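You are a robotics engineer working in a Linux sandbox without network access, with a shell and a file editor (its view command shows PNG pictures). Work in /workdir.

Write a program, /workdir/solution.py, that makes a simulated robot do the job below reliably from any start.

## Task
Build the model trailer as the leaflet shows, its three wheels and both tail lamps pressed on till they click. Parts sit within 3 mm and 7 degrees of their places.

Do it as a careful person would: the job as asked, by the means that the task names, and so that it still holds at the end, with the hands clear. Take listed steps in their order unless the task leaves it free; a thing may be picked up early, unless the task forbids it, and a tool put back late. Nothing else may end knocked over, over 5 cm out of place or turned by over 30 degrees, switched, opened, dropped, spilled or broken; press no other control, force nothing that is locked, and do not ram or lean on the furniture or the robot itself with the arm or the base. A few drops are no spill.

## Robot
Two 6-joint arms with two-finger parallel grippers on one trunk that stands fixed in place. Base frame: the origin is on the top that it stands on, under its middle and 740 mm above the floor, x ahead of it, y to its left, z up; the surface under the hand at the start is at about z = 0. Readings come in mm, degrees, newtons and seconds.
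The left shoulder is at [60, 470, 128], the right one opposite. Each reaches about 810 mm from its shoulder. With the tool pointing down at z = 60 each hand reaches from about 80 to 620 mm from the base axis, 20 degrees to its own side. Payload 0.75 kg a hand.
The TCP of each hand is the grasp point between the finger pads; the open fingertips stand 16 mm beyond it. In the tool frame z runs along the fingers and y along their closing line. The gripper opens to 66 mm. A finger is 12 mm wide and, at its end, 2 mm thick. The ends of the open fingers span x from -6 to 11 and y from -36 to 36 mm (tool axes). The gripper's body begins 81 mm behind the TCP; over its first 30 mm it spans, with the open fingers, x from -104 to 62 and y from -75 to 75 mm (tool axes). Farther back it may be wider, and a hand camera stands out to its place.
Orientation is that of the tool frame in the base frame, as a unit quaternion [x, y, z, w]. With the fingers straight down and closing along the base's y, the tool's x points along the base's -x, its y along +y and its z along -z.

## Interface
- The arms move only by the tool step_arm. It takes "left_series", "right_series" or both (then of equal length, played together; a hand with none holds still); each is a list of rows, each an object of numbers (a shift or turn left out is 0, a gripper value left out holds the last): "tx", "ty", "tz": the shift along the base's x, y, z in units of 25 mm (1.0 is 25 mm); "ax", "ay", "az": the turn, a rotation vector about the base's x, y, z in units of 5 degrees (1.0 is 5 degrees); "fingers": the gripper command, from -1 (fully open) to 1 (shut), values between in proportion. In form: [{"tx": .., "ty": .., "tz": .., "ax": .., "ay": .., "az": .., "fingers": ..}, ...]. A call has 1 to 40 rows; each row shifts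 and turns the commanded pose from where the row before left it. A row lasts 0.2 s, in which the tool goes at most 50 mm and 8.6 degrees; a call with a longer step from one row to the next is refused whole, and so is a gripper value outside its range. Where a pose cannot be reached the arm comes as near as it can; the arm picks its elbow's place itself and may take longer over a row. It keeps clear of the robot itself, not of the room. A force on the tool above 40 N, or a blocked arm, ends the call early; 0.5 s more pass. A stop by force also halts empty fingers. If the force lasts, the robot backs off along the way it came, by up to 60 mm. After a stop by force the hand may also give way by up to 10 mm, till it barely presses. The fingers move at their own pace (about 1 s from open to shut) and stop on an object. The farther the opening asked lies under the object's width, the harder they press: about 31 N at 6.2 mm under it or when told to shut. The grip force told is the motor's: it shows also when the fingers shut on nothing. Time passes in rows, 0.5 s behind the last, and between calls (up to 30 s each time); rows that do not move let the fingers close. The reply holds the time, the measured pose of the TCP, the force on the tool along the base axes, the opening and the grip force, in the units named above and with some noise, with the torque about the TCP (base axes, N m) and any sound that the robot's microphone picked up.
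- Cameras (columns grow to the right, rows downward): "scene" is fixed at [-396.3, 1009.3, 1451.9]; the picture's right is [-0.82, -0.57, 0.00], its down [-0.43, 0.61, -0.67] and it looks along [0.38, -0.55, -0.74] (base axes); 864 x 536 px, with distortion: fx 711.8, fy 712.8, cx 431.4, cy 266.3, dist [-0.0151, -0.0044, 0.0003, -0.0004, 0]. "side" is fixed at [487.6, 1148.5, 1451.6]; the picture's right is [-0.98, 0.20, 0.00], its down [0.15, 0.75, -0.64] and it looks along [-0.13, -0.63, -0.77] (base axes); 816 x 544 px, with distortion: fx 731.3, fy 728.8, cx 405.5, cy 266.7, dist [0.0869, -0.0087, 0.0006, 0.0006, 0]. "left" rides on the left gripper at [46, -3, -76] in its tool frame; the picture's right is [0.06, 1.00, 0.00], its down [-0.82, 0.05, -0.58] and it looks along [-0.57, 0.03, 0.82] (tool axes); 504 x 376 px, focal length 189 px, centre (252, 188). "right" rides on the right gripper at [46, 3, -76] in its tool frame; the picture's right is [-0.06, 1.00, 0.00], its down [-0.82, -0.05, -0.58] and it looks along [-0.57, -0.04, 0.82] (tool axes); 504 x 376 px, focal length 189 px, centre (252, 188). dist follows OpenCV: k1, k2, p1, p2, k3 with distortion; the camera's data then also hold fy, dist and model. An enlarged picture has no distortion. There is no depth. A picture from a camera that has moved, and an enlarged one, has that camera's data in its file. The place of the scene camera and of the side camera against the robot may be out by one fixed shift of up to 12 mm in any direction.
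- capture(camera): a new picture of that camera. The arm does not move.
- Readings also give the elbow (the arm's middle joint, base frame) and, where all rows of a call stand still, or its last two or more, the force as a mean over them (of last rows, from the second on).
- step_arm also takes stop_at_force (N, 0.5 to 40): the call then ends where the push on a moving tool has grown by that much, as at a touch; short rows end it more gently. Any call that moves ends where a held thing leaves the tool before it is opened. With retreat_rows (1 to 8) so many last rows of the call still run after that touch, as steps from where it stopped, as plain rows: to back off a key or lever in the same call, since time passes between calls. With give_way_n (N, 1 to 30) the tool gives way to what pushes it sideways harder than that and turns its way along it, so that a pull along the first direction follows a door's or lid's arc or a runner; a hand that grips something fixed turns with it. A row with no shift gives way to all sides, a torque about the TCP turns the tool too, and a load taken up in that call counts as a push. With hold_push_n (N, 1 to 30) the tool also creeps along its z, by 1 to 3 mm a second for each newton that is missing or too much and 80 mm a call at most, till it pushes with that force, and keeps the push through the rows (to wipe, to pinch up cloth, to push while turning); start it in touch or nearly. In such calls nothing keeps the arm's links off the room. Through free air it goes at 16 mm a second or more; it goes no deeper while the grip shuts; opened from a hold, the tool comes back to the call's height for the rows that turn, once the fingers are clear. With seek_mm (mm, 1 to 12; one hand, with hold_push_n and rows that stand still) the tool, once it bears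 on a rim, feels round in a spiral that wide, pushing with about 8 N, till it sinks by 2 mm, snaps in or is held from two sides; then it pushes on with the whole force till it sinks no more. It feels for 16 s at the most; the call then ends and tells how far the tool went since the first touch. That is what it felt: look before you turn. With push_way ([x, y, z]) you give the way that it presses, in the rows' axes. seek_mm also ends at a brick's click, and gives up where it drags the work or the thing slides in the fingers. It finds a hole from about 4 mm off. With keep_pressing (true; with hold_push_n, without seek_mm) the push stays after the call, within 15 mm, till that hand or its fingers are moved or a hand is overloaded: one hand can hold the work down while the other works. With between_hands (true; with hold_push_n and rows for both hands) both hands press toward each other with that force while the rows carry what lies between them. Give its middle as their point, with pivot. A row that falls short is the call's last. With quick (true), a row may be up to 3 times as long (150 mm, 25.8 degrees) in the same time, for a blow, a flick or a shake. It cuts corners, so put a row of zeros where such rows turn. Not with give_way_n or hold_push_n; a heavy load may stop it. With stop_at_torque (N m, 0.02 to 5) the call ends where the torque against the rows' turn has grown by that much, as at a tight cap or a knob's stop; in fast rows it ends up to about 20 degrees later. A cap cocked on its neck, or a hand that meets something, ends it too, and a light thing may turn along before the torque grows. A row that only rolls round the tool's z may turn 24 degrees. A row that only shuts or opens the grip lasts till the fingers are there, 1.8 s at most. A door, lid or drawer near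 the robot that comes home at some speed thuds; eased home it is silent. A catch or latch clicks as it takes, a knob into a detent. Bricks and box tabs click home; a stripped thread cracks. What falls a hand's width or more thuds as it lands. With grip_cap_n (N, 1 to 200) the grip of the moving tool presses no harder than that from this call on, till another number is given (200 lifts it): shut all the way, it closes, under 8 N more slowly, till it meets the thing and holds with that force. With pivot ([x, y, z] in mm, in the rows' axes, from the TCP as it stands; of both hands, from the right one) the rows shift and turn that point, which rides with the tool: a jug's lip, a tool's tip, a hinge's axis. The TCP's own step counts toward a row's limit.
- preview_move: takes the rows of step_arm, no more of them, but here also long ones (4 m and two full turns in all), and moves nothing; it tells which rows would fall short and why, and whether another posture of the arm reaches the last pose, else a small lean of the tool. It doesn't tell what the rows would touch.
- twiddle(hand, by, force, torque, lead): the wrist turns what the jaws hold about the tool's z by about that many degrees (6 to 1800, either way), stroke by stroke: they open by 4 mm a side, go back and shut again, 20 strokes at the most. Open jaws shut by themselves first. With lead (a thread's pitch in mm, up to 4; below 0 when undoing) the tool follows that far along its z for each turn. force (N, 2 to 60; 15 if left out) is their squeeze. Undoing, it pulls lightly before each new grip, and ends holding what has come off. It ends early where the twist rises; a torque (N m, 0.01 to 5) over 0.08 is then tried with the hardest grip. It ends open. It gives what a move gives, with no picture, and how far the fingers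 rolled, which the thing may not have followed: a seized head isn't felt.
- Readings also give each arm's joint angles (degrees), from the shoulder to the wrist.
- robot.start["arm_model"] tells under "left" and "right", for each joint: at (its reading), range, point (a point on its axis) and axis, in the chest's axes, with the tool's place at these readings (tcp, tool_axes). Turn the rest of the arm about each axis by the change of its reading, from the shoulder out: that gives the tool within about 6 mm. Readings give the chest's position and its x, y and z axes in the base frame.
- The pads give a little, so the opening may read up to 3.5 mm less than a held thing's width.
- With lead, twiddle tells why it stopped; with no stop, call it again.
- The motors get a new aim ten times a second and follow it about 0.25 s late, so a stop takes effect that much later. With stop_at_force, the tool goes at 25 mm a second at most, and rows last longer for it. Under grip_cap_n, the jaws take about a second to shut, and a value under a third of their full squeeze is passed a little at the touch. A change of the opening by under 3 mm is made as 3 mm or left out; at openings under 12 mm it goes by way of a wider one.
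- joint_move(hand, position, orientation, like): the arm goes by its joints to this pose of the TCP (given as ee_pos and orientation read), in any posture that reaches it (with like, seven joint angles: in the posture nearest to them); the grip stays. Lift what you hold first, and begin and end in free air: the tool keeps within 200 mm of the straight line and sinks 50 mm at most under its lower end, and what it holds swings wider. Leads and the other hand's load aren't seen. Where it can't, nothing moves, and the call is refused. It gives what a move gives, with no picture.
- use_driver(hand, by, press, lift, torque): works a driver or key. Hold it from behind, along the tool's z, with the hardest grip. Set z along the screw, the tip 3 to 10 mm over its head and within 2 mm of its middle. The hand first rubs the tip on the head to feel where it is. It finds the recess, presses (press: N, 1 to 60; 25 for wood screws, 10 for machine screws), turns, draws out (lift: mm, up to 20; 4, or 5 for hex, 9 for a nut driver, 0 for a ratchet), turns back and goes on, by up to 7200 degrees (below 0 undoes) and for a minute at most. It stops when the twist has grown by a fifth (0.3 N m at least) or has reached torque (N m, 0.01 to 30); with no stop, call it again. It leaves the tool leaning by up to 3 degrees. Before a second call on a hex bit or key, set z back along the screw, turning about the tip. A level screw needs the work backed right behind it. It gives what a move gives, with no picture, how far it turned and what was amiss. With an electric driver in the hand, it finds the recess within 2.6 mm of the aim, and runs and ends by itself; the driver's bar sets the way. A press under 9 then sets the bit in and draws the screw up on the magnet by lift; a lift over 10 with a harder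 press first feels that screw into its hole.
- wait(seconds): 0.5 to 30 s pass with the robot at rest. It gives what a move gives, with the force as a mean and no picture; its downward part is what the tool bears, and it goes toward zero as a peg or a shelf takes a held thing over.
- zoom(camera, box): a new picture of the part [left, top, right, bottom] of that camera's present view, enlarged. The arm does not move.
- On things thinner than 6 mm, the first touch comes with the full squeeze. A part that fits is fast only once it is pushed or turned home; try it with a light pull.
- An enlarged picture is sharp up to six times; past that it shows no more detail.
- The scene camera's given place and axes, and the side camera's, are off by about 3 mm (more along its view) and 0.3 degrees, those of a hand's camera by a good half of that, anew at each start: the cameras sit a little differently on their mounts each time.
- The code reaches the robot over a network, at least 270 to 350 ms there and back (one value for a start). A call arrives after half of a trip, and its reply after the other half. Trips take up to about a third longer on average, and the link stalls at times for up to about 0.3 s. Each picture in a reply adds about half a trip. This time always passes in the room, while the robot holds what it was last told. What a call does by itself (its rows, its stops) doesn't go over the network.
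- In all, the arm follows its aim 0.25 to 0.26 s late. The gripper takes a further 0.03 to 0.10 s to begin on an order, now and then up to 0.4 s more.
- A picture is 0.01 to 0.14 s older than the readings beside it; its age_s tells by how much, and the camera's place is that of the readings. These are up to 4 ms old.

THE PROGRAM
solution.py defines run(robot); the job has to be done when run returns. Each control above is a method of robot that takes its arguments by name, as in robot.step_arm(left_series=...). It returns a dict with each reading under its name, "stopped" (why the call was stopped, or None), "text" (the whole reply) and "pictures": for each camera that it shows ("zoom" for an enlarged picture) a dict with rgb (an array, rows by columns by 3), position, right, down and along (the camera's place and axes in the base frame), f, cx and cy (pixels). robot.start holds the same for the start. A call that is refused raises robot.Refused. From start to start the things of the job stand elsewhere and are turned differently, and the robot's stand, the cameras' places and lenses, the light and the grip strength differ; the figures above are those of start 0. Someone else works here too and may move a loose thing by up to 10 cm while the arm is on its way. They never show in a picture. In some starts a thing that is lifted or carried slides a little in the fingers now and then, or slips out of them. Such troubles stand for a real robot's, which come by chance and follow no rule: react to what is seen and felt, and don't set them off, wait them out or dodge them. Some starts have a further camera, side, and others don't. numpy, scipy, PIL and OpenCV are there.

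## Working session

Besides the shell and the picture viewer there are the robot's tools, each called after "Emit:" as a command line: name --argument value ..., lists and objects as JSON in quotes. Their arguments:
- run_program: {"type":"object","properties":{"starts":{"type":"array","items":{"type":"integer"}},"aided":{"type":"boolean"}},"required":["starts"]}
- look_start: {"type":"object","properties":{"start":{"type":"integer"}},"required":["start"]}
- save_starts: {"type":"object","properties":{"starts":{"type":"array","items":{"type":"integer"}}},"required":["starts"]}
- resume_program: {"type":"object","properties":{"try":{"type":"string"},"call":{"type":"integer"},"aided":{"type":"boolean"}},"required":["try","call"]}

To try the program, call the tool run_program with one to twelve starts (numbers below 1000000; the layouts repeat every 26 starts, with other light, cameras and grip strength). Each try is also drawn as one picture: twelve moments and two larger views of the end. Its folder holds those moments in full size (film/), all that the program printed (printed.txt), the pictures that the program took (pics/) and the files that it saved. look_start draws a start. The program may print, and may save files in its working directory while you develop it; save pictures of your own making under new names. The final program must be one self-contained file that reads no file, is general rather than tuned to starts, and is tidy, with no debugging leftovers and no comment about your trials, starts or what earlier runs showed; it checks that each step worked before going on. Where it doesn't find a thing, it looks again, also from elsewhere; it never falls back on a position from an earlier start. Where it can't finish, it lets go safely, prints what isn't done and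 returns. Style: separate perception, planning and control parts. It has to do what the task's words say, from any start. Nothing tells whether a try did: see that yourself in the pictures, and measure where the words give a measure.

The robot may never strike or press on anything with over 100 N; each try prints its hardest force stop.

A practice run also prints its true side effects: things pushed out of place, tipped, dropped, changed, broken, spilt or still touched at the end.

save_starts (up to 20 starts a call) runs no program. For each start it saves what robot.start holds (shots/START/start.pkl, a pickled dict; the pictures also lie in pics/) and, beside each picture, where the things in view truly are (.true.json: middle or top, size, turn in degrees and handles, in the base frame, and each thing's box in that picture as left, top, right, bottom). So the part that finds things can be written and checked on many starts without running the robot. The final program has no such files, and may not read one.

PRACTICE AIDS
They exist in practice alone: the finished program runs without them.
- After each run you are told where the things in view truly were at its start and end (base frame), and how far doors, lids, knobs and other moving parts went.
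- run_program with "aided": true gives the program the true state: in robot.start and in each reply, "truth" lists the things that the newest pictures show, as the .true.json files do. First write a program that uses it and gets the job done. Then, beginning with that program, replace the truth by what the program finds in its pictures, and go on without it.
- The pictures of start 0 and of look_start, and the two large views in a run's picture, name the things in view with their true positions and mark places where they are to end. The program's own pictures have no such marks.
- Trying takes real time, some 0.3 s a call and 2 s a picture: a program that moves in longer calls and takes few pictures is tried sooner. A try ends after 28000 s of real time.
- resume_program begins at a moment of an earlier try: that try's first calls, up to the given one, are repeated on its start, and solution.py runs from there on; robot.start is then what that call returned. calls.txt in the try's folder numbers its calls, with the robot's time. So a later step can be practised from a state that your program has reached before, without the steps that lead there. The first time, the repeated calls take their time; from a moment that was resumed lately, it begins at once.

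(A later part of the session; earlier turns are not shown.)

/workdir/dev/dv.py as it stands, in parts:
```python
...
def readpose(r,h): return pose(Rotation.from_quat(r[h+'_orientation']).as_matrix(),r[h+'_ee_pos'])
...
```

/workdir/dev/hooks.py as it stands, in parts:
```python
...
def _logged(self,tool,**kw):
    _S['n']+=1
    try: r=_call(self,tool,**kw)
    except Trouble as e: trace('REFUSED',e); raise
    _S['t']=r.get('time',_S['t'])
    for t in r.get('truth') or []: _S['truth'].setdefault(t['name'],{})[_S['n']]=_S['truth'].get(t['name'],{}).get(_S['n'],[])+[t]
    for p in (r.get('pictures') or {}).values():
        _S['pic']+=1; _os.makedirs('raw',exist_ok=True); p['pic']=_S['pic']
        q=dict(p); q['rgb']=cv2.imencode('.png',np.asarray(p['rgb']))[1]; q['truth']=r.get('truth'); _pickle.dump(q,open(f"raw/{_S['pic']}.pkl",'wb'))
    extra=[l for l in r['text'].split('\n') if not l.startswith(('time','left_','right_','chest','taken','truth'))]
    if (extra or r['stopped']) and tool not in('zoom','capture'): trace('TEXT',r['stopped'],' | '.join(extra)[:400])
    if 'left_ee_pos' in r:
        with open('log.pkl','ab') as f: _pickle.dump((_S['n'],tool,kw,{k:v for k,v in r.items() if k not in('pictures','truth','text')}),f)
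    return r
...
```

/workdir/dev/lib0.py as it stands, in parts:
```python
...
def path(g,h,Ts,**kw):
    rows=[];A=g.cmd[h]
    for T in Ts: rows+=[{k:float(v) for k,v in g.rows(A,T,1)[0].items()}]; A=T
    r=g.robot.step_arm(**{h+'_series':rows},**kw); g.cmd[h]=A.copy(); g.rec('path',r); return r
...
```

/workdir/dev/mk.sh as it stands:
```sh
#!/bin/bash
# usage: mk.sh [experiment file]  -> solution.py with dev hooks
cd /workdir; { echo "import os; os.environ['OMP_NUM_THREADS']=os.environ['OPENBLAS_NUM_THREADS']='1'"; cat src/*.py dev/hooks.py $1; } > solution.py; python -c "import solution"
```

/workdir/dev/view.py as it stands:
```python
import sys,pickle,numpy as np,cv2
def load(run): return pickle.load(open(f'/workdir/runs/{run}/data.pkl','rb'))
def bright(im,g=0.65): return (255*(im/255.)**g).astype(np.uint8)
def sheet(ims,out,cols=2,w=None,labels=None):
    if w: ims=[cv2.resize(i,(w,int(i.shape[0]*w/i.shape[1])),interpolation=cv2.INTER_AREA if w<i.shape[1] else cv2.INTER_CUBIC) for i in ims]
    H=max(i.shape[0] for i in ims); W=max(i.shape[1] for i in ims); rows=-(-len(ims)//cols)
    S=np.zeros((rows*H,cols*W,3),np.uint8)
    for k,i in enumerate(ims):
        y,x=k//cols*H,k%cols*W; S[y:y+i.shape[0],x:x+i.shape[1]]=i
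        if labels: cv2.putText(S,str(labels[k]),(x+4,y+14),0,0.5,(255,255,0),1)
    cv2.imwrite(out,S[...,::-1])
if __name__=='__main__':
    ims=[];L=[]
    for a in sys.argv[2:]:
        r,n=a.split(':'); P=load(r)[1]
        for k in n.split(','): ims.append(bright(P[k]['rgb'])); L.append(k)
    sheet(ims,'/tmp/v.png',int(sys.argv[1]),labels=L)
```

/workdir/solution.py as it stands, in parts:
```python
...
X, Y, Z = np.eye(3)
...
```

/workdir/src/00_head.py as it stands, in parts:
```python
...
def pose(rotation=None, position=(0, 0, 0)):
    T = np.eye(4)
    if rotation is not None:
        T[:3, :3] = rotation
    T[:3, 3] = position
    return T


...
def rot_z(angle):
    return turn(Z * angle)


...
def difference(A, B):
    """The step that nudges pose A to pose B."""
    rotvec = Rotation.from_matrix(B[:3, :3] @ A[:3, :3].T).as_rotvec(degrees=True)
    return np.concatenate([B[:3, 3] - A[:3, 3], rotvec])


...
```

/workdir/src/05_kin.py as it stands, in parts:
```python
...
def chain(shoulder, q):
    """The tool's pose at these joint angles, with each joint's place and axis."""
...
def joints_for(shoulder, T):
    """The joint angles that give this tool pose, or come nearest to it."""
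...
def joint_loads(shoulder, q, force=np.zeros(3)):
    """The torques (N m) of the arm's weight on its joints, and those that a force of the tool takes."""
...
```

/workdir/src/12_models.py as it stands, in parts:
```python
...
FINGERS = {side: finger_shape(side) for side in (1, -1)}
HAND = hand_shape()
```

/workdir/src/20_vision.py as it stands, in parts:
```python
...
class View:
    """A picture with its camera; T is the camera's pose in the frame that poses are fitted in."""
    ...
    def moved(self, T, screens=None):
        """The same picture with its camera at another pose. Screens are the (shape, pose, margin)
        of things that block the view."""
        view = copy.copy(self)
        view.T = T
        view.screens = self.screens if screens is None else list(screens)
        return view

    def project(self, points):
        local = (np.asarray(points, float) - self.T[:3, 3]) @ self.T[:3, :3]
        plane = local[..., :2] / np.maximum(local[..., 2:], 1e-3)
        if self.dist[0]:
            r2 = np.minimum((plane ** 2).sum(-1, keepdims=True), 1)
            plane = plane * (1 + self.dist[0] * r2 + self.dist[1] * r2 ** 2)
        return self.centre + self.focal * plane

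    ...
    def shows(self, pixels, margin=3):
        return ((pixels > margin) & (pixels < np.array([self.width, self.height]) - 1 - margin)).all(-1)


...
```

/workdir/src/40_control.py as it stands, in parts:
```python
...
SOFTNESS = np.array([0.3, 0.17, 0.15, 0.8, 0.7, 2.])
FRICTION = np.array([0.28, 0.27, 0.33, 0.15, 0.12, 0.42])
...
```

```bash
cd /workdir && for r in runs/009*; do grep -v -e inch -e ' line' $r/out.txt | cut -c1-330; done; grep -e inch -e ' line' runs/009_start12/out.txt | tail -32
```

```text
#1 2s TEXT None right joints allow a turn about the tool's z of: [160.0, -190.0]
#2 4s TEXT None left joints allow a turn about the tool's z of: [190.0, -150.0]
#3 5s TEXT None left joints allow a turn about the tool's z of: [190.0, -150.0]
#5 7s TEXT None left joints allow a turn about the tool's z of: [190.0, -150.0]
#7 9s TEXT None left joints allow a turn about the tool's z of: [190.0, -150.0]
#7 9s fingers True [0.47 0.93 0.69]
#8 12s TEXT None left joints allow a turn about the tool's z of: [170.0, -170.0]
#9 12s sight left 0.86 682 [ov1]
#10 23s TEXT None left joints allow a turn about the tool's z of: [170.0, -170.0]
#11 23s sight left 0.89 712 [ov2]
#12 29s TEXT None left joints allow a turn about the tool's z of: [90.0, -250.0]
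#13 29s sight left 0.90 742 [ov3]
#14 33s TEXT None left joints allow a turn about the tool's z of: [20.0, -320.0]
#15 33s sight left 0.88 704 [ov4]
#16 40s TEXT None left joints allow a turn about the tool's z of: [230.0, -110.0]
#17 40s sight left 0.88 668 [ov5]
#18 46s TEXT None left joints allow a turn about the tool's z of: [110.0, -230.0]
#19 46s sight left 0.92 708 [ov6]
#20 51s TEXT None left joints allow a turn about the tool's z of: [250.0, -100.0]
#21 51s sight left 0.90 716 [ov7]
#22 55s TEXT None left joints allow a turn about the tool's z of: [190.0, -160.0]
#23 57s TEXT None right joints allow a turn about the tool's z of: [150.0, -190.0]
#24 58s TEXT None right joints allow a turn about the tool's z of: [150.0, -190.0]
#26 60s TEXT None right joints allow a turn about the tool's z of: [150.0, -190.0]
#28 62s TEXT None right joints allow a turn about the tool's z of: [150.0, -190.0]
#28 62s fingers True [ 1.01  0.48 -3.34]
#29 66s TEXT None right joints allow a turn about the tool's z of: [170.0, -170.0]
#30 66s sight right 0.87 694 [ov8]
#31 72s TEXT None right joints allow a turn about the tool's z of: [170.0, -170.0]
#32 72s sight right 0.87 722 [ov9]
#33 76s TEXT None right joints allow a turn about the tool's z of: [250.0, -100.0]
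#34 76s sight right 0.80 718 [ov10]
#35 80s TEXT None right joints allow a turn about the tool's z of: [320.0, -30.0]
#36 80s sight right 0.86 704 [ov11]
#37 87s TEXT None right joints allow a turn about the tool's z of: [110.0, -230.0]
#38 87s sight right 0.84 670 [ov12]
#39 93s TEXT None right joints allow a turn about the tool's z of: [230.0, -110.0]
#40 93s sight right 0.85 718 [ov13]
#41 98s TEXT None right joints allow a turn about the tool's z of: [100.0, -250.0]
#42 98s sight right 0.81 739 [ov14]
#42 98s calibrated [0.59 3.74 0.95 0.45 1.28 0.96 1.09 2.03 0.87 1.25 2.   1.32 2.03 1.67] [291.01  -6.59] 172.34 [-0.86 -0.27 -0.26  4.21 -0.35 -1.77 -0.27 -0.64  1.56  0.27  0.45 -0.    0.16 -1.2  -0.05  0.07 -0.04  0.01] [-0.25 -0.26 -0.17  1.85 -2.33 -0.94  0.27  0.64  0.53  0.03  0.33 -0.   -0.14  0.01 -0.17  0.1  -0.09 -0.
#43 102s TEXT None right joints allow a turn about the tool's z of: [130.0, -220.0]
#44 102s survey right [ 42.91 -15.58 103.49   7.57 104.85  44.84] [ 0.6  -0.24 -5.01 -0.17  0.78 -0.23] [ov15]
#45 106s TEXT None right joints allow a turn about the tool's z of: [150.0, -200.0]
#46 106s survey right [ 23.41  19.16  60.76   3.92 115.35  25.78] [-0.91  1.07 -7.42 -0.21  0.85  0.02] [ov16]
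#47 109s TEXT None right joints allow a turn about the tool's z of: [160.0, -180.0]
#48 109s survey right [  6.9   -8.21  96.11  -0.25 108.44   7.86] [ 1.08  0.54 -7.25 -0.48  0.8  -0.24] [ov17]
#49 111s TEXT None right joints allow a turn about the tool's z of: [150.0, -190.0]
#50 114s TEXT None left joints allow a turn about the tool's z of: [210.0, -130.0]
#51 114s survey left [-41.18 -15.8  103.05 -13.69 103.43 -41.59] [-0.51 -0.91 -6.81  0.24  0.92  0.06] [ov18]
#52 117s TEXT None left joints allow a turn about the tool's z of: [190.0, -150.0]
#53 117s survey left [-21.89  19.28  59.85 -10.16 114.07 -22.75] [ 0.64 -0.36 -8.91 -0.03  0.97  0.05] [ov19]
#54 120s TEXT None left joints allow a turn about the tool's z of: [180.0, -170.0]
#55 120s survey left [ -5.2   -8.06  95.41  -5.97 106.97  -4.56] [-3.14 -0.39 -7.13 -0.03  1.14  0.21] [ov20]
#56 122s TEXT None left joints allow a turn about the tool's z of: [190.0, -160.0]
#57 126s TEXT None left joints allow a turn about the tool's z of: [180.0, -160.0]
#58 127s TEXT None left joints allow a turn about the tool's z of: [180.0, -160.0]
#66 137s TEXT None left joints allow a turn about the tool's z of: [180.0, -170.0]
#67 138s TEXT None left joints allow a turn about the tool's z of: [180.0, -170.0]
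#75 148s TEXT None left joints allow a turn about the tool's z of: [180.0, -160.0]
#76 150s TEXT None left joints allow a turn about the tool's z of: [180.0, -160.0]
#84 159s TEXT None left joints allow a turn about the tool's z of: [180.0, -160.0]
#85 160s TEXT None left joints allow a turn about the tool's z of: [180.0, -160.0]
#93 170s TEXT None left joints allow a turn about the tool's z of: [180.0, -160.0]
#94 172s TEXT None left joints allow a turn about the tool's z of: [180.0, -160.0]
#102 181s TEXT None left joints allow a turn about the tool's z of: [180.0, -160.0]
#103 182s TEXT None left joints allow a turn about the tool's z of: [180.0, -160.0]
#111 192s TEXT None left joints allow a turn about the tool's z of: [180.0, -170.0]
#112 194s TEXT None left joints allow a turn about the tool's z of: [180.0, -160.0]
#120 203s TEXT None left joints allow a turn about the tool's z of: [180.0, -160.0]
#121 205s TEXT None left joints allow a turn about the tool's z of: [180.0, -160.0]
#128 212s trim [[-0.    0.02  0.22  0.07  0.14  0.18]
 [ 0.07  0.01 -0.37 -0.1  -0.14 -0.24]]
#129 216s TEXT None left joints allow a turn about the tool's z of: [190.0, -160.0]
#1 2s TEXT None right joints allow a turn about the tool's z of: [150.0, -190.0]
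#2 4s TEXT None left joints allow a turn about the tool's z of: [190.0, -150.0]
#3 5s TEXT None left joints allow a turn about the tool's z of: [190.0, -150.0]
#5 7s TEXT None left joints allow a turn about the tool's z of: [190.0, -150.0]
#7 9s TEXT None left joints allow a turn about the tool's z of: [190.0, -150.0]
#7 9s fingers True [ 2.53 -0.27 -2.55]
#8 12s TEXT None left joints allow a turn about the tool's z of: [170.0, -170.0]
#9 12s sight left 0.85 715 [ov1]
#10 22s TEXT None left joints allow a turn about the tool's z of: [170.0, -170.0]
#11 22s sight left 0.89 723 [ov2]
#12 26s TEXT None left joints allow a turn about the tool's z of: [90.0, -250.0]
#13 26s sight left 0.88 722 [ov3]
#14 30s TEXT None left joints allow a turn about the tool's z of: [20.0, -320.0]
#15 30s sight left 0.90 715 [ov4]
#16 37s TEXT None left joints allow a turn about the tool's z of: [110.0, -230.0]
#17 37s sight left 0.90 719 [ov5]
#18 42s TEXT None left joints allow a turn about the tool's z of: [240.0, -100.0]
#19 42s sight left 0.91 727 [ov6]
#20 46s TEXT None left joints allow a turn about the tool's z of: [180.0, -160.0]
#21 48s TEXT None right joints allow a turn about the tool's z of: [150.0, -190.0]
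#22 49s TEXT None right joints allow a turn about the tool's z of: [150.0, -190.0]
#24 51s TEXT None right joints allow a turn about the tool's z of: [150.0, -190.0]
#26 53s TEXT None right joints allow a turn about the tool's z of: [150.0, -190.0]
#26 53s fingers True [-0.42 -0.53  1.75]
#27 56s TEXT stopped in row 12 (right hand): the arm was blocked (upper arm on something outside); the commanded pose is now the measured one right joints allow a turn about the tool's z of: [170.0, -170.0] | the right upper arm leant on something, up to 29 N | stops so far: 1 | stopped in row 12 (right hand): the arm was blocke
#1 2s TEXT None right joints allow a turn about the tool's z of: [150.0, -190.0]
#2 4s TEXT None left joints allow a turn about the tool's z of: [190.0, -150.0]
#3 5s TEXT None left joints allow a turn about the tool's z of: [190.0, -150.0]
#5 8s TEXT None left joints allow a turn about the tool's z of: [190.0, -150.0]
#7 10s TEXT None left joints allow a turn about the tool's z of: [190.0, -150.0]
#7 10s fingers True [-2.97 -1.36  2.81]
#8 13s TEXT None left joints allow a turn about the tool's z of: [170.0, -170.0]
#9 13s sight left 0.74 734 [ov1]
#10 24s TEXT None left joints allow a turn about the tool's z of: [170.0, -170.0]
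#11 24s sight left 0.89 722 [ov2]
#12 28s TEXT None left joints allow a turn about the tool's z of: [90.0, -250.0]
#13 28s sight left 0.87 722 [ov3]
#14 32s TEXT None left joints allow a turn about the tool's z of: [20.0, -320.0]
#15 32s sight left 0.89 711 [ov4]
#16 40s TEXT None left joints allow a turn about the tool's z of: [230.0, -120.0]
#17 40s sight left 0.89 711 [ov5]
#18 45s TEXT None left joints allow a turn about the tool's z of: [110.0, -230.0]
#19 45s sight left 0.91 694 [ov6]
#20 51s TEXT None left joints allow a turn about the tool's z of: [250.0, -90.0]
#21 51s sight left 0.86 721 [ov7]
#22 55s TEXT None left joints allow a turn about the tool's z of: [190.0, -160.0]
#23 56s TEXT None right joints allow a turn about the tool's z of: [160.0, -190.0]
#24 58s TEXT None right joints allow a turn about the tool's z of: [160.0, -190.0]
#26 60s TEXT None right joints allow a turn about the tool's z of: [160.0, -190.0]
#28 62s TEXT None right joints allow a turn about the tool's z of: [160.0, -190.0]
#28 62s fingers True [ 0.58 -0.16  0.74]
#29 66s TEXT None right joints allow a turn about the tool's z of: [170.0, -170.0]
#30 66s sight right 0.85 694 [ov8]
#31 71s TEXT None right joints allow a turn about the tool's z of: [170.0, -170.0]
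#32 71s sight right 0.85 722 [ov9]
#33 78s TEXT None right joints allow a turn about the tool's z of: [240.0, -100.0]
#34 78s sight right 0.92 726 [ov10]
#35 82s TEXT None right joints allow a turn about the tool's z of: [320.0, -30.0]
#36 82s sight right 0.88 721 [ov11]
#37 90s TEXT None right joints allow a turn about the tool's z of: [110.0, -230.0]
#38 90s sight right 0.85 705 [ov12]
#39 95s TEXT None right joints allow a turn about the tool's z of: [230.0, -120.0]
#40 95s sight right 0.86 717 [ov13]
#41 101s TEXT None right joints allow a turn about the tool's z of: [90.0, -250.0]
#42 101s sight right 0.92 719 [ov14]
#42 101s calibrated [1.03 0.88 0.8  1.55 1.19 1.02 1.45 2.26 1.51 1.43 0.92 2.35 1.97 1.92] [393.38  -0.7 ] 32.31 [-0.41  0.15 -0.12 -0.04 -0.64 -1.84 -0.51  1.14  0.28 -0.02 -0.11 -0.    0.47  1.52 -0.31  0.12 -0.06 -0.01] [-1.68 -0.17  0.45  3.76  1.21 -3.79  0.51 -1.14  2.22  0.11  0.02 -0.    1.01  0.12  0.05  0.02 -0.02 -0.
#43 105s TEXT None right joints allow a turn about the tool's z of: [120.0, -220.0]
#44 105s survey right [ 44.12 -14.81 102.01   5.79 101.62  47.52] [ 1.6  -1.45 -4.76 -0.04  0.76 -0.16] [ov15]
#45 109s TEXT None right joints allow a turn about the tool's z of: [140.0, -200.0]
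#46 109s survey right [ 24.91  20.18  58.6    2.11 112.55  28.79] [-0.37  1.44 -5.54 -0.05  1.14 -0.1 ] [ov16]
#47 112s TEXT None right joints allow a turn about the tool's z of: [160.0, -180.0]
#48 112s survey right [  8.66  -7.48  94.63  -2.12 105.25  11.05] [ 2.08  1.99 -5.41 -0.19  0.81 -0.28] [ov17]
#49 114s TEXT None right joints allow a turn about the tool's z of: [150.0, -190.0]
#50 117s TEXT None left joints allow a turn about the tool's z of: [210.0, -130.0]
#51 117s survey left [-42.53 -15.19 101.81  -9.78 104.24 -42.55] [ 0.57 -0.11 -6.83 -0.01  0.96 -0.28] [ov18]
#52 120s TEXT None left joints allow a turn about the tool's z of: [190.0, -150.0]
#53 120s survey left [-23.09  19.72  58.63  -6.07 115.13 -23.56] [ 2.08  1.35 -6.41 -0.12  1.16 -0.14] [ov19]
#54 123s TEXT None left joints allow a turn about the tool's z of: [180.0, -170.0]
#55 123s survey left [ -6.87  -8.11  94.79  -1.79 107.93  -5.77] [-1.61  0.14 -2.77  0.09  0.83 -0.07] [ov20]
#56 125s TEXT None left joints allow a turn about the tool's z of: [190.0, -160.0]
#57 129s TEXT None left joints allow a turn about the tool's z of: [180.0, -160.0]
#58 131s TEXT None left joints allow a turn about the tool's z of: [180.0, -160.0]
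#66 141s TEXT None left joints allow a turn about the tool's z of: [180.0, -170.0]
#67 142s TEXT None left joints allow a turn about the tool's z of: [180.0, -170.0]
#75 152s TEXT None left joints allow a turn about the tool's z of: [180.0, -160.0]
#76 154s TEXT None left joints allow a turn about the tool's z of: [180.0, -160.0]
#84 164s TEXT None left joints allow a turn about the tool's z of: [180.0, -160.0]
#85 166s TEXT None left joints allow a turn about the tool's z of: [180.0, -160.0]
#93 175s TEXT None left joints allow a turn about the tool's z of: [180.0, -160.0]
#94 177s TEXT None left joints allow a turn about the tool's z of: [180.0, -160.0]
#102 187s TEXT None left joints allow a turn about the tool's z of: [180.0, -160.0]
#103 188s TEXT None left joints allow a turn about the tool's z of: [180.0, -160.0]
#111 198s TEXT None left joints allow a turn about the tool's z of: [180.0, -160.0]
#112 200s TEXT None left joints allow a turn about the tool's z of: [180.0, -160.0]
#120 210s TEXT None left joints allow a turn about the tool's z of: [180.0, -160.0]
#121 212s TEXT None left joints allow a turn about the tool's z of: [180.0, -160.0]
#128 219s trim [[ 0.03  0.06 -0.    0.17  0.06  0.18]
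 [ 0.03  0.   -0.17 -0.15  0.05 -0.19]]
#129 223s TEXT None left joints allow a turn about the tool's z of: [190.0, -160.0]
#94 172s line [-0.15  0.75  0.24  0.03 -0.16 -0.02]
#95 173s inch 6 [-0.13  0.08  0.52 -0.07 -0.1   0.01] want [-0.05 -0.13  0.56  0.17 -0.46 -0.07] got [-0.01 -0.02  0.47  0.09 -0.38 -0.01]
#96 174s inch 4 [-0.03 -0.02 -0.47 -0.23 -0.14  0.01] want [-0.04 -0.05  0.38  0.08 -0.43 -0.07] got [-0.01  0.12 -0.01  0.02  0.05 -0.02]
#97 175s inch 2 [-0.13 -0.17  0.61  0.16  0.02 -0.02] want [-0.02 -0.11  0.68  0.06 -0.83 -0.06] got [ 0.02 -0.22  0.99  0.02 -1.19 -0.05]
#98 176s inch 2 [-0.09 -0.69  0.41 -0.32 -0.09  0.04] want [-0.04  0.11 -0.31  0.04  0.36 -0.02] got [-0.01  0.23 -0.46  0.07  0.71  0.06]
#99 177s inch 2 [ 0.42  0.44  0.48 -0.25  0.01  0.03] want [-0.03 -0.12  0.15 -0.02 -0.36 -0.07] got [-0.14  0.11 -0.15  0.09 -0.05 -0.16]
#100 178s inch 2 [ 0.22 -0.07 -0.41 -0.1   0.05  0.1 ] want [ 0.11 -0.23  0.3  -0.12 -0.3   0.08] got [ 0.06 -0.23  0.21 -0.04 -0.14  0.12]
#101 179s inch -2 [ 0.36 -0.13  1.91  0.15  0.01  0.15] want [ 0.05  0.13  0.66 -0.07 -0.85 -0.06] got [ 0.05  0.04  1.18 -0.13 -1.44  0.07]
#103 182s line [-0.44 -0.03  1.8  -0.08  0.08  0.14]
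#104 184s inch 6 [-0.42 -0.12 -0.3   0.07  0.12  0.16] want [-0.02 -0.05  0.13 -0.08 -0.12 -0.15] got [ 0.01 -0.13  0.21 -0.03 -0.24  0.03]
#105 185s inch 4 [0.53 0.01 1.01 0.03 0.   0.04] want [-0.03  0.15  0.2  -0.05 -0.23 -0.19] got [-0.08  0.12  0.43 -0.05 -0.47 -0.21]
#106 186s inch 2 [ 0.43 -0.17  1.9  -0.38 -0.02  0.04] want [ 0.05  0.09  0.04  0.01 -0.11  0.01] got [-0.04  0.34 -0.03  0.15  0.07 -0.07]
#107 187s inch 2 [-0.58 -1.2   0.31 -0.22  0.02 -0.06] want [ 0.09 -0.25  0.07 -0.14 -0.18  0.07] got [ 0.16 -0.28  0.16 -0.04 -0.04  0.07]
#108 188s inch 2 [-0.77  0.19 -0.88  0.03 -0.   -0.06] want [-0.07  0.03 -0.09 -0.1  -0.14 -0.  ] got [ 0.    0.08 -0.34 -0.12  0.03  0.03]
#109 189s inch 2 [-0.24  1.04 -1.32  0.32  0.23 -0.05] want [-0.08 -0.05  0.24  0.02 -0.17 -0.03] got [-0.14 -0.14  0.18  0.14 -0.39 -0.17]
#110 190s inch -2 [ 0.2   0.16 -1.02 -0.    0.15  0.08] want [ 0.07  0.24  0.61 -0.11 -0.47  0.12] got [-0.02  0.18  0.51  0.03 -0.36  0.09]
#112 194s line [ 0.33 -0.01  1.42  0.03 -0.22  0.04]
#113 195s inch 6 [-0.09 -0.4  -0.22 -0.16 -0.11 -0.03] want [-0.06  0.01  0.1   0.25 -0.16 -0.15] got [-0.02  0.07 -0.05  0.2   0.13 -0.13]
#114 196s inch 4 [ 0.48  0.4   0.18 -0.01  0.35  0.14] want [-0.04  0.01  0.43  0.05 -0.64 -0.03] got [-0.24 -0.03  0.55  0.4  -0.83 -0.15]
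#115 197s inch 2 [-0.37  0.16  0.56  0.07  0.01 -0.06] want [ 0.2   0.11  0.16 -0.36 -0.15  0.12] got [ 0.24  0.14  0.23 -0.36 -0.32  0.09]
#116 198s inch 2 [ 0.47 -0.57 -0.2  -0.21 -0.22 -0.08] want [-0.04 -0.03 -0.07  0.01  0.17  0.03] got [-0.02  0.   -0.19 -0.11  0.53 -0.01]
#117 199s inch 2 [ 0.03  0.56 -1.34  0.39  0.09 -0.06] want [-0.02 -0.04  0.13  0.12 -0.37  0.03] got [-0.03 -0.24  0.24  0.07 -0.66 -0.03]
#118 200s inch 2 [-0.29 -0.35  0.67 -0.1  -0.01  0.09] want [ 0.01  0.21 -0.11  0.05  0.3   0.06] got [ 0.06  0.25 -0.06  0.05  0.3   0.2 ]
#119 201s inch -2 [ 0.09  0.19 -0.03  0.06  0.01  0.08] want [-0.04  0.1   0.5   0.01 -0.69 -0.15] got [-0.05  0.09  0.52 -0.02 -0.76 -0.07]
#121 205s line [ 0.15 -0.08 -2.   -0.13 -0.26 -0.28]
#122 206s inch 6 [ 0.35  0.18  0.48  0.08 -0.13 -0.11] want [-0.05 -0.01  0.82  0.18 -1.03  0.16] got [-0.04 -0.    0.89  0.04 -1.14  0.08]
#123 207s inch 4 [ 0.17 -0.91  1.18 -0.19 -0.11  0.06] want [-0.01  0.06  0.21  0.14 -0.24  0.07] got [ 0.03  0.05  0.41  0.09 -0.23  0.18]
#124 208s inch 2 [-0.25 -1.48  1.94 -0.68 -0.08 -0.12] want [-0.04  0.07  0.07  0.05 -0.35 -0.12] got [-0.02  0.33 -0.04  0.25  0.17 -0.24]
#125 209s inch 2 [ 0.19 -0.38  1.77 -0.33 -0.16 -0.09] want [-0.01 -0.26  0.12 -0.19 -0.52  0.12] got [-0.01 -0.04  0.05 -0.21 -0.32  0.04]
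#126 210s inch 2 [ 0.19 -0.28  0.05 -0.12 -0.01  0.07] want [-0.   -0.23  0.06  0.02 -0.21  0.07] got [-0.02 -0.21  0.04  0.04 -0.08  0.12]
#127 211s inch 2 [ 0.03  0.02  0.27  0.14 -0.04 -0.06] want [ 0.02 -0.01  0.02 -0.03 -0.13 -0.05] got [ 0.05 -0.08  0.19 -0.11 -0.34 -0.07]
#128 212s inch -2 [ 0.7   0.55 -1.11  0.41 -0.08 -0.1 ] want [-0.03  0.21  0.38  0.1  -0.48 -0.01] got [-0.05 -0.02  0.56 -0.11 -0.78 -0.1 ]
```

```bash
cd /workdir && sed -i "s/l.startswith(('time','left_','right_','chest','taken','truth'))/l.startswith(('time','left_','right_','chest','taken','truth','left joints','right joints','stopped in','stops so'))/" dev/hooks.py && cat >> dev/dv.py <<'E'
def log(run):
    L=[]
    with open(f'/workdir/runs/{run}/log.pkl','rb') as f:
        while True:
            try: L.append(pickle.load(f))
            except EOFError: return L
def raw(run,n):
    p=pickle.load(open(f'/workdir/runs/{run}/raw/{n}.pkl','rb')); p['rgb']=cv2.imdecode(p['rgb'],1); return p
def ov(run,k):
    d=pickle.load(open(f'/workdir/runs/{run}/ov/{k}.pkl','rb')); V=[]
    for n,T,scr in d['views']:
        p=raw(run,n); v=View(p).moved(T,[(s,U,g) for s,(U,g) in zip([FINGERS[1],FINGERS[-1],HAND]*2,scr)]); v.truth=p['truth']; V.append(v)
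    return V,d['poses'],d
def trace(*a,**k): pass
SH={'left':np.array([60,470,128.]),'right':np.array([60,-470,128.])}
E
cat > /tmp/t10.py <<'E'
exec(open('/workdir/dev/dv.py').read())
n,t,kw,r=log('009_start14')[-1]; print(r['right_elbow'],r['right_joint angles'])
for run in ('009_start12','009_start3'):
    prev=None;D=[]
    for n,t,kw,r in log(run):
        q=joints_for(SH['left'],readpose(r,'left'))
        if t=='joint_move':
            T=pose(Rotation.from_quat(kw['orientation']).as_matrix(),kw['position']); a=joints_for(SH['left'],T); dq=q-prev
            if abs(dq[1])>0.09 and abs(dq[2])>0.14 and abs(dq[4])>0.1:
                w=np.sign(dq); weight=joint_loads(SH['left'],q)[0]
                pred=q-SOFTNESS*weight+w*(FRICTION+0.07*abs(weight)); pred[[0,3,5]]=a[[0,3,5]]
                d=difference(T,chain(SH['left'],pred)[0]); R=rot_z(q[0])[:3,:3]
                D.append((w[1],w[2],w[4],(d[:3]@R)[0],d[2],(d[3:]@R)[1],((np.round(T[:3,3])-T[:3,3])@R)[0],(np.round(T[2,3])-T[2,3]),*dq[[1,2,4]],r['time']-pt))
        prev=q;pt=r['time']
    print(np.array(sorted(D)))
E
python /tmp/t10.py
```

```text
[-23.2, -566.0, 406.3] [49.1, -35.8, 0.0, 117.8, 0.9, 76.1, 3.0]
[[-1.   -1.    1.   -0.6   8.49 -0.59  0.3   0.14 -0.13 -0.49  0.13  1.1 ]
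 [-1.    1.   -1.   -2.95 -2.37  0.42  0.09  0.29 -0.29  0.25 -0.32  1.1 ]
 [-1.    1.   -1.   -1.17 -1.17  0.31 -0.15  0.31 -0.19  0.14 -0.32  1.  ]
 [-1.    1.   -1.   -0.71 -0.33 -0.    0.31 -0.28 -0.37  0.85 -0.81  1.1 ]
 [-1.    1.   -1.   -0.45 -0.29  0.09 -0.13 -0.05 -0.13  0.43 -0.44  1.1 ]
 [-1.    1.   -1.   -0.42  0.07  0.18 -0.12 -0.24 -0.23  0.21 -0.14  1.1 ]
 [-1.    1.   -1.   -0.4  -0.53 -0.08  0.21  0.2  -0.22  0.99 -1.19  1.  ]
 [-1.    1.   -1.   -0.38 -0.73  0.02 -0.12  0.31 -0.13  0.21 -0.24  1.1 ]
 [-1.    1.   -1.   -0.24  0.43 -0.26 -0.39 -0.13 -0.24  0.24 -0.66  1.1 ]
 [-1.    1.   -1.   -0.21 -0.07  0.1  -0.1  -0.3  -0.26  0.39 -0.45  1.1 ]
 [-1.    1.   -1.   -0.19 -0.11 -0.1  -0.07 -0.13 -0.14  0.18 -0.39  1.1 ]
 [-1.    1.   -1.   -0.12 -0.18 -0.14 -0.15 -0.2  -0.27  0.47 -0.48  1.1 ]
 [ 1.   -1.    1.    0.    1.16  0.01 -0.47 -0.12  0.23 -0.46  0.71  1.1 ]
 [ 1.   -1.    1.    0.65  0.92 -0.31 -0.23 -0.21  1.25 -0.88  0.47  1.1 ]
 [ 1.    1.   -1.   -1.04 -1.17 -0.05 -0.32  0.32  0.11  0.46 -0.59  1.1 ]
 [ 1.    1.   -1.   -0.79 -1.65 -0.01 -0.22 -0.45  0.35  0.76 -0.75  1.1 ]
 [ 1.    1.   -1.   -0.77 -0.12  0.11 -0.06 -0.03  0.18  0.51 -0.36  1.1 ]
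 [ 1.    1.   -1.   -0.75 -0.55  0.09 -0.43 -0.27  0.25  0.23 -0.26  1.1 ]
 [ 1.    1.   -1.   -0.64 -0.73 -0.07  0.38  0.39  0.12  0.43 -0.47  1.1 ]
 [ 1.    1.   -1.   -0.57 -1.23  0.09 -0.03 -0.33  0.14  0.23 -0.32  1.1 ]
 [ 1.    1.   -1.   -0.51 -0.21 -0.03  0.33  0.24  0.29  0.37 -0.46  1.1 ]
 [ 1.    1.   -1.   -0.41 -0.45 -0.01  0.14 -0.07  0.15  0.45 -0.25  1.1 ]
 [ 1.    1.   -1.   -0.32 -0.67  0.15  0.01  0.19  0.2   0.5  -0.49  1.1 ]
 [ 1.    1.   -1.   -0.15 -0.7  -0.13 -0.    0.44  0.18  0.37 -0.39  1.1 ]]
[[-1.    1.   -1.   -1.33 10.23 -1.47 -0.29 -0.49 -0.09  1.09 -1.16  1.1 ]
 [-1.    1.   -1.   -1.04  0.21 -0.01  0.21 -0.33 -0.25  0.33 -0.3   1.1 ]
 [-1.    1.   -1.   -0.91  1.3  -0.41  0.53 -0.28 -0.53  0.96 -1.28  1.1 ]
 [-1.    1.   -1.   -0.78  0.12 -0.02 -0.19  0.49 -0.35  0.24 -0.46  1.1 ]
 [-1.    1.   -1.   -0.62  0.16  0.01 -0.41  0.24 -0.2   0.73 -0.49  1.2 ]
 [-1.    1.   -1.   -0.61 -0.07  0.15 -0.04  0.29 -0.11  0.54 -0.4   1.1 ]
 [-1.    1.   -1.   -0.1   0.19  0.05 -0.45  0.37 -0.14  0.38 -0.52  1.1 ]
 [ 1.   -1.   -1.    0.91  0.5  -0.33 -0.14  0.18  0.09 -0.22 -0.1   1.1 ]
 [ 1.   -1.    1.   -0.25  0.86 -0.06  0.46  0.25  0.23 -0.23  0.16  1.3 ]
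 [ 1.   -1.    1.   -0.07  0.87  0.01  0.32 -0.3   0.14 -0.22  0.32  1.1 ]
 [ 1.   -1.    1.    0.15 -0.15  0.11  0.06  0.4   0.17 -0.67  0.86  1.1 ]
 [ 1.   -1.    1.    0.3   1.64 -0.13 -0.62  0.47  0.48 -0.21  0.23  1.1 ]
 [ 1.   -1.    1.    0.7   0.67 -0.1   0.09  0.15  0.17 -0.45  0.39  1.1 ]
 [ 1.    1.   -1.   -0.9  -1.53  0.23  0.49 -0.29  0.2   0.28 -0.29  1.1 ]
 [ 1.    1.   -1.   -0.89 -0.16  0.1   0.39  0.15  0.1   0.31 -0.35  1.2 ]
 [ 1.    1.   -1.   -0.58 -0.98  0.2  -0.48 -0.33  0.14  0.18 -0.25  1.1 ]
 [ 1.    1.   -1.   -0.58 -1.21 -0.08 -0.15 -0.03  0.09  0.65 -0.51  1.1 ]
 [ 1.    1.   -1.   -0.44 -0.76  0.08 -0.13  0.35  0.15  0.45 -0.63  1.2 ]
 [ 1.    1.   -1.   -0.44 -1.26 -0.09  0.24 -0.31  0.12  0.47 -0.85  1.1 ]
 [ 1.    1.   -1.   -0.31 -0.33  0.03 -0.07  0.14  0.25  0.45 -0.7   1.1 ]
 [ 1.    1.   -1.   -0.29 -0.88  0.05 -0.27  0.33  0.32  0.38 -0.44  1.1 ]
 [ 1.    1.   -1.   -0.18 -1.32  0.08  0.23 -0.19  0.37  0.4  -0.68  1.1 ]
 [ 1.    1.   -1.   -0.07 -1.22  0.    0.45 -0.39  0.12  0.33 -0.45  1.1 ]]
```

```bash
cd /workdir
cat > dev/show.py <<'E'
import sys,os,glob,cv2,numpy as np
sys.path.insert(0,'/workdir/dev'); from view import sheet
if os.path.exists('/tmp/v.png'): os.remove('/tmp/v.png')
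ims=[];L=[]
for a in sys.argv[1:]:
    r,n=a.split(':'); a,b=r.split('_'); d=f'/workdir/runs/{int(a):03d}_start{b}'
    d=glob.glob(d)[0] if glob.glob(d) else glob.glob(f'/workdir/runs/{int(a):03d}_*')[0]
    for k in n.split(','):
        ks=range(int(k.split('-')[0]),int(k.split('-')[-1])+1)
        for k in ks:
            im=cv2.imread(f'{d}/ov/{k}.jpg')
            if im is None: continue
            for x in range(0,im.shape[1],504): ims.append(im[:,x:x+504,::-1]); L.append(f'{r}:{k}')
n=len(ims); cols=n if n<=3 else 2 if n==4 else 3 if n<=9 else 4
sheet(ims,'/tmp/v.png',cols,w=None if cols<4 else 420,labels=L)
E
python dev/show.py 9_3:15-20 9_12:15,18,19
```

```text
(no output)
```

View /tmp/v.png

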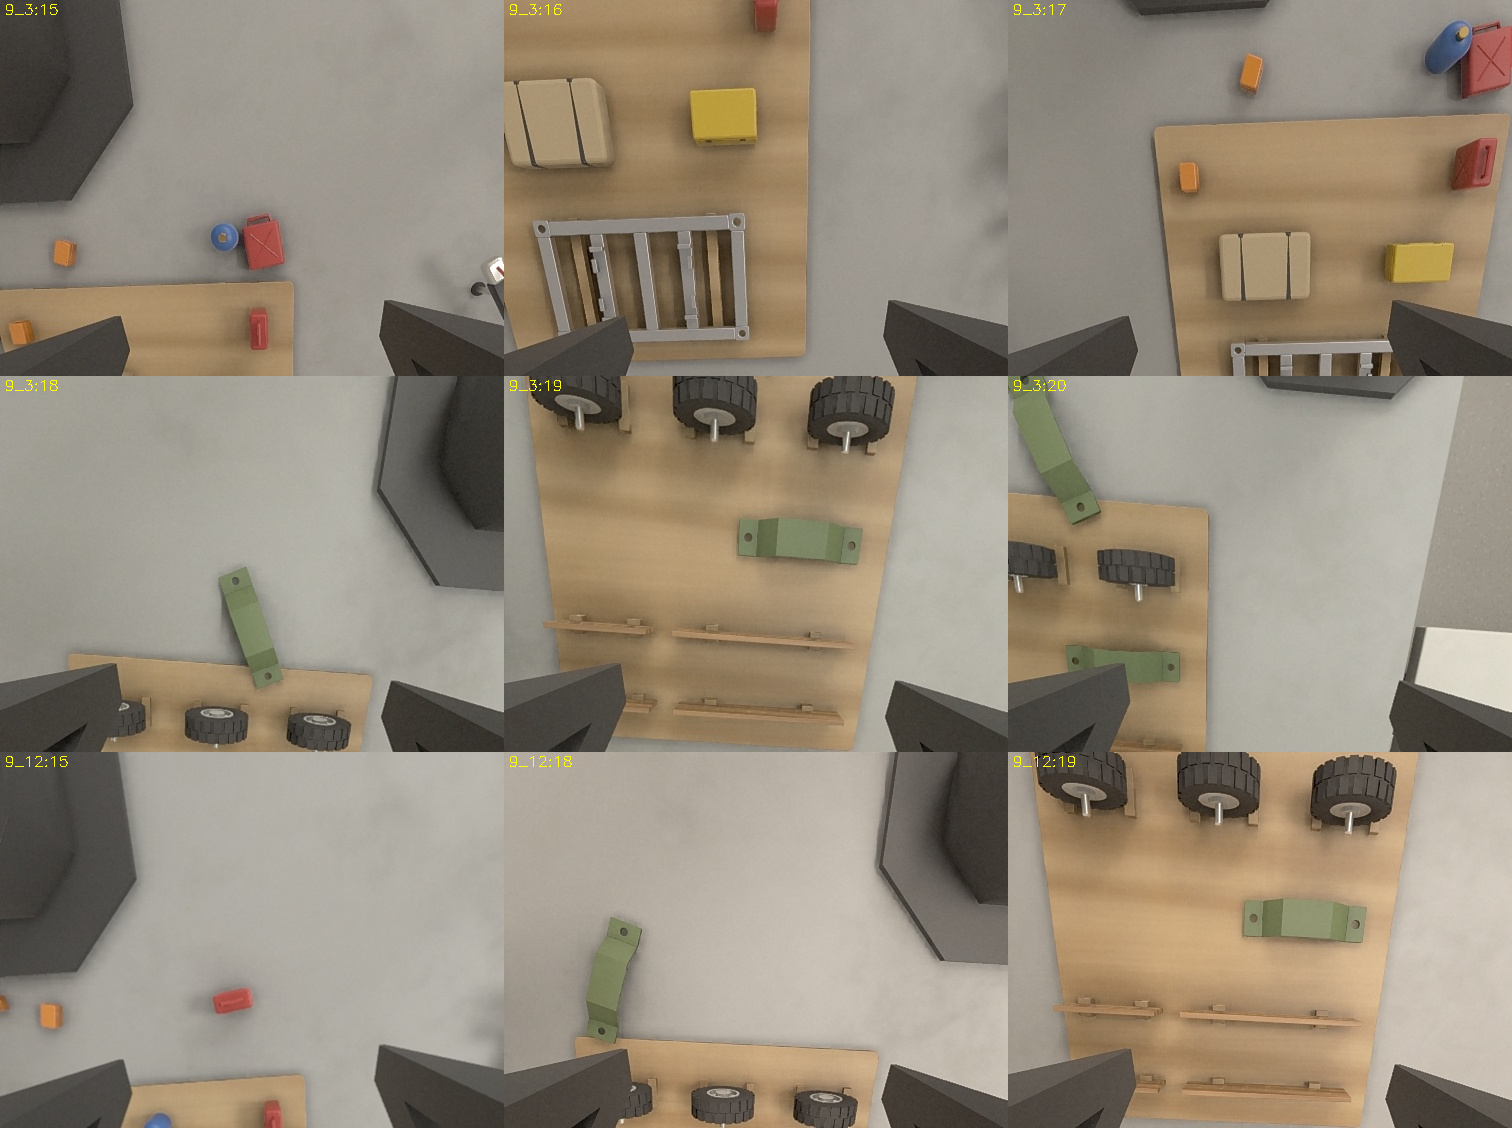

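```bash
cd /workdir && rm -f /tmp/v.png; cat > /tmp/t11.py <<'E'
exec(open('/workdir/dev/dv.py').read())
ims=[]
def feat(v):
    L=np.log(v.smooth+8); a=L[...,0]-L[...,1]; b=L[...,1]-L[...,2]; return a,b,L.mean(2)
for run,k in (('009_start3',16),('009_start3',17),('009_start3',19),('009_start12',16),('009_start12',17),('009_start12',19)):
    v=ov(run,k)[0][0]; a,b,l=feat(v); g=(np.hypot(a,b)<0.15)&(l>4.3); a0,b0=np.median(a[g]),np.median(b[g]); a-=a0;b-=b0
    x=a+b/2; y=b*0.866; hue=np.degrees(np.arctan2(y,x)); sat=np.hypot(x,y)
    o=f'{run} {k} grey {a0:.2f} {b0:.2f} {np.exp(np.median(l[g])):.0f} '
    w=(sat>.3)&(sat<.8)&(hue>30)&(hue<50); o+=f'tray {np.percentile(hue[w],[5,50,95])} {np.percentile(sat[w],[5,50,95])} {np.exp(np.median(l[w])):.0f} '
    for t in v.truth:
        p=v.project(np.array(t['centre'])+[0,0,t['size'][2]/2-1]).round().astype(int)
        if v.shows(p): o+=f"| {t['name'].split()[-1]} {hue[p[1],p[0]]:.0f} {sat[p[1],p[0]]:.2f} {np.exp(l[p[1],p[0]]):.0f} "
    if k==17 and run[-1]=='3':
        for p in((244,73),(181,178),(435,55)): o+=f"| x {hue[p[1],p[0]]:.0f} {sat[p[1],p[0]]:.2f} {np.exp(l[p[1],p[0]]):.0f} "
    print(o)
    ims.append(np.dstack([np.clip((hue-28)*12,0,255),np.clip(sat*300,0,255),0*hue]).astype(np.uint8))
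sheet(ims,'/tmp/v.png',3)
E
python /tmp/t11.py
```

```text
009_start3 16 grey 0.05 0.08 121 tray [35.81 37.68 40.32] [0.37 0.48 0.55] 90 | chest 52 1.29 93 | rack -98 0.01 107 | case 40 0.38 113 
009_start3 17 grey 0.05 0.09 105 tray [34.52 36.99 40.14] [0.36 0.45 0.52] 98 | can 5 1.15 43 | can 0 0.75 84 | bottle -143 0.70 69 | chest 51 1.04 104 | case 40 0.36 114 | x 39 1.51 75 | x 37 1.27 81 | x -143 0.70 49 
009_start3 19 grey 0.02 0.09 151 tray [33.17 35.79 37.47] [0.36 0.46 0.55] 97 | mudguard 84 0.25 91 | board 32 0.49 112 | board 31 0.52 90 | board 32 0.53 94 | board 12 0.07 44 | wheel 16 0.11 30 | wheel 26 0.13 29 | wheel 13 0.12 30 
009_start12 16 grey 0.02 0.07 144 tray [35.58 37.51 40.81] [0.37 0.47 0.54] 108 | can 2 0.98 70 | bottle 37 0.45 117 | chest 53 1.31 107 | rack 32 0.15 62 | case 41 0.38 130 
009_start12 17 grey 0.03 0.07 110 tray [34.56 37.15 40.93] [0.35 0.44 0.52] 103 | can 0 0.70 61 | can -80 0.00 125 | bottle -130 0.40 83 | chest 45 0.48 53 | case 41 0.36 116 
009_start12 19 grey 0.07 0.09 173 tray [33.41 36.24 38.11] [0.36 0.47 0.56] 113 | mudguard 81 0.25 105 | board 35 0.59 89 | board 35 0.55 77 | board 35 0.66 77 | board 8 0.07 48 | wheel 11 0.05 40 | wheel 17 0.05 52 | wheel 23 0.04 35 
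```

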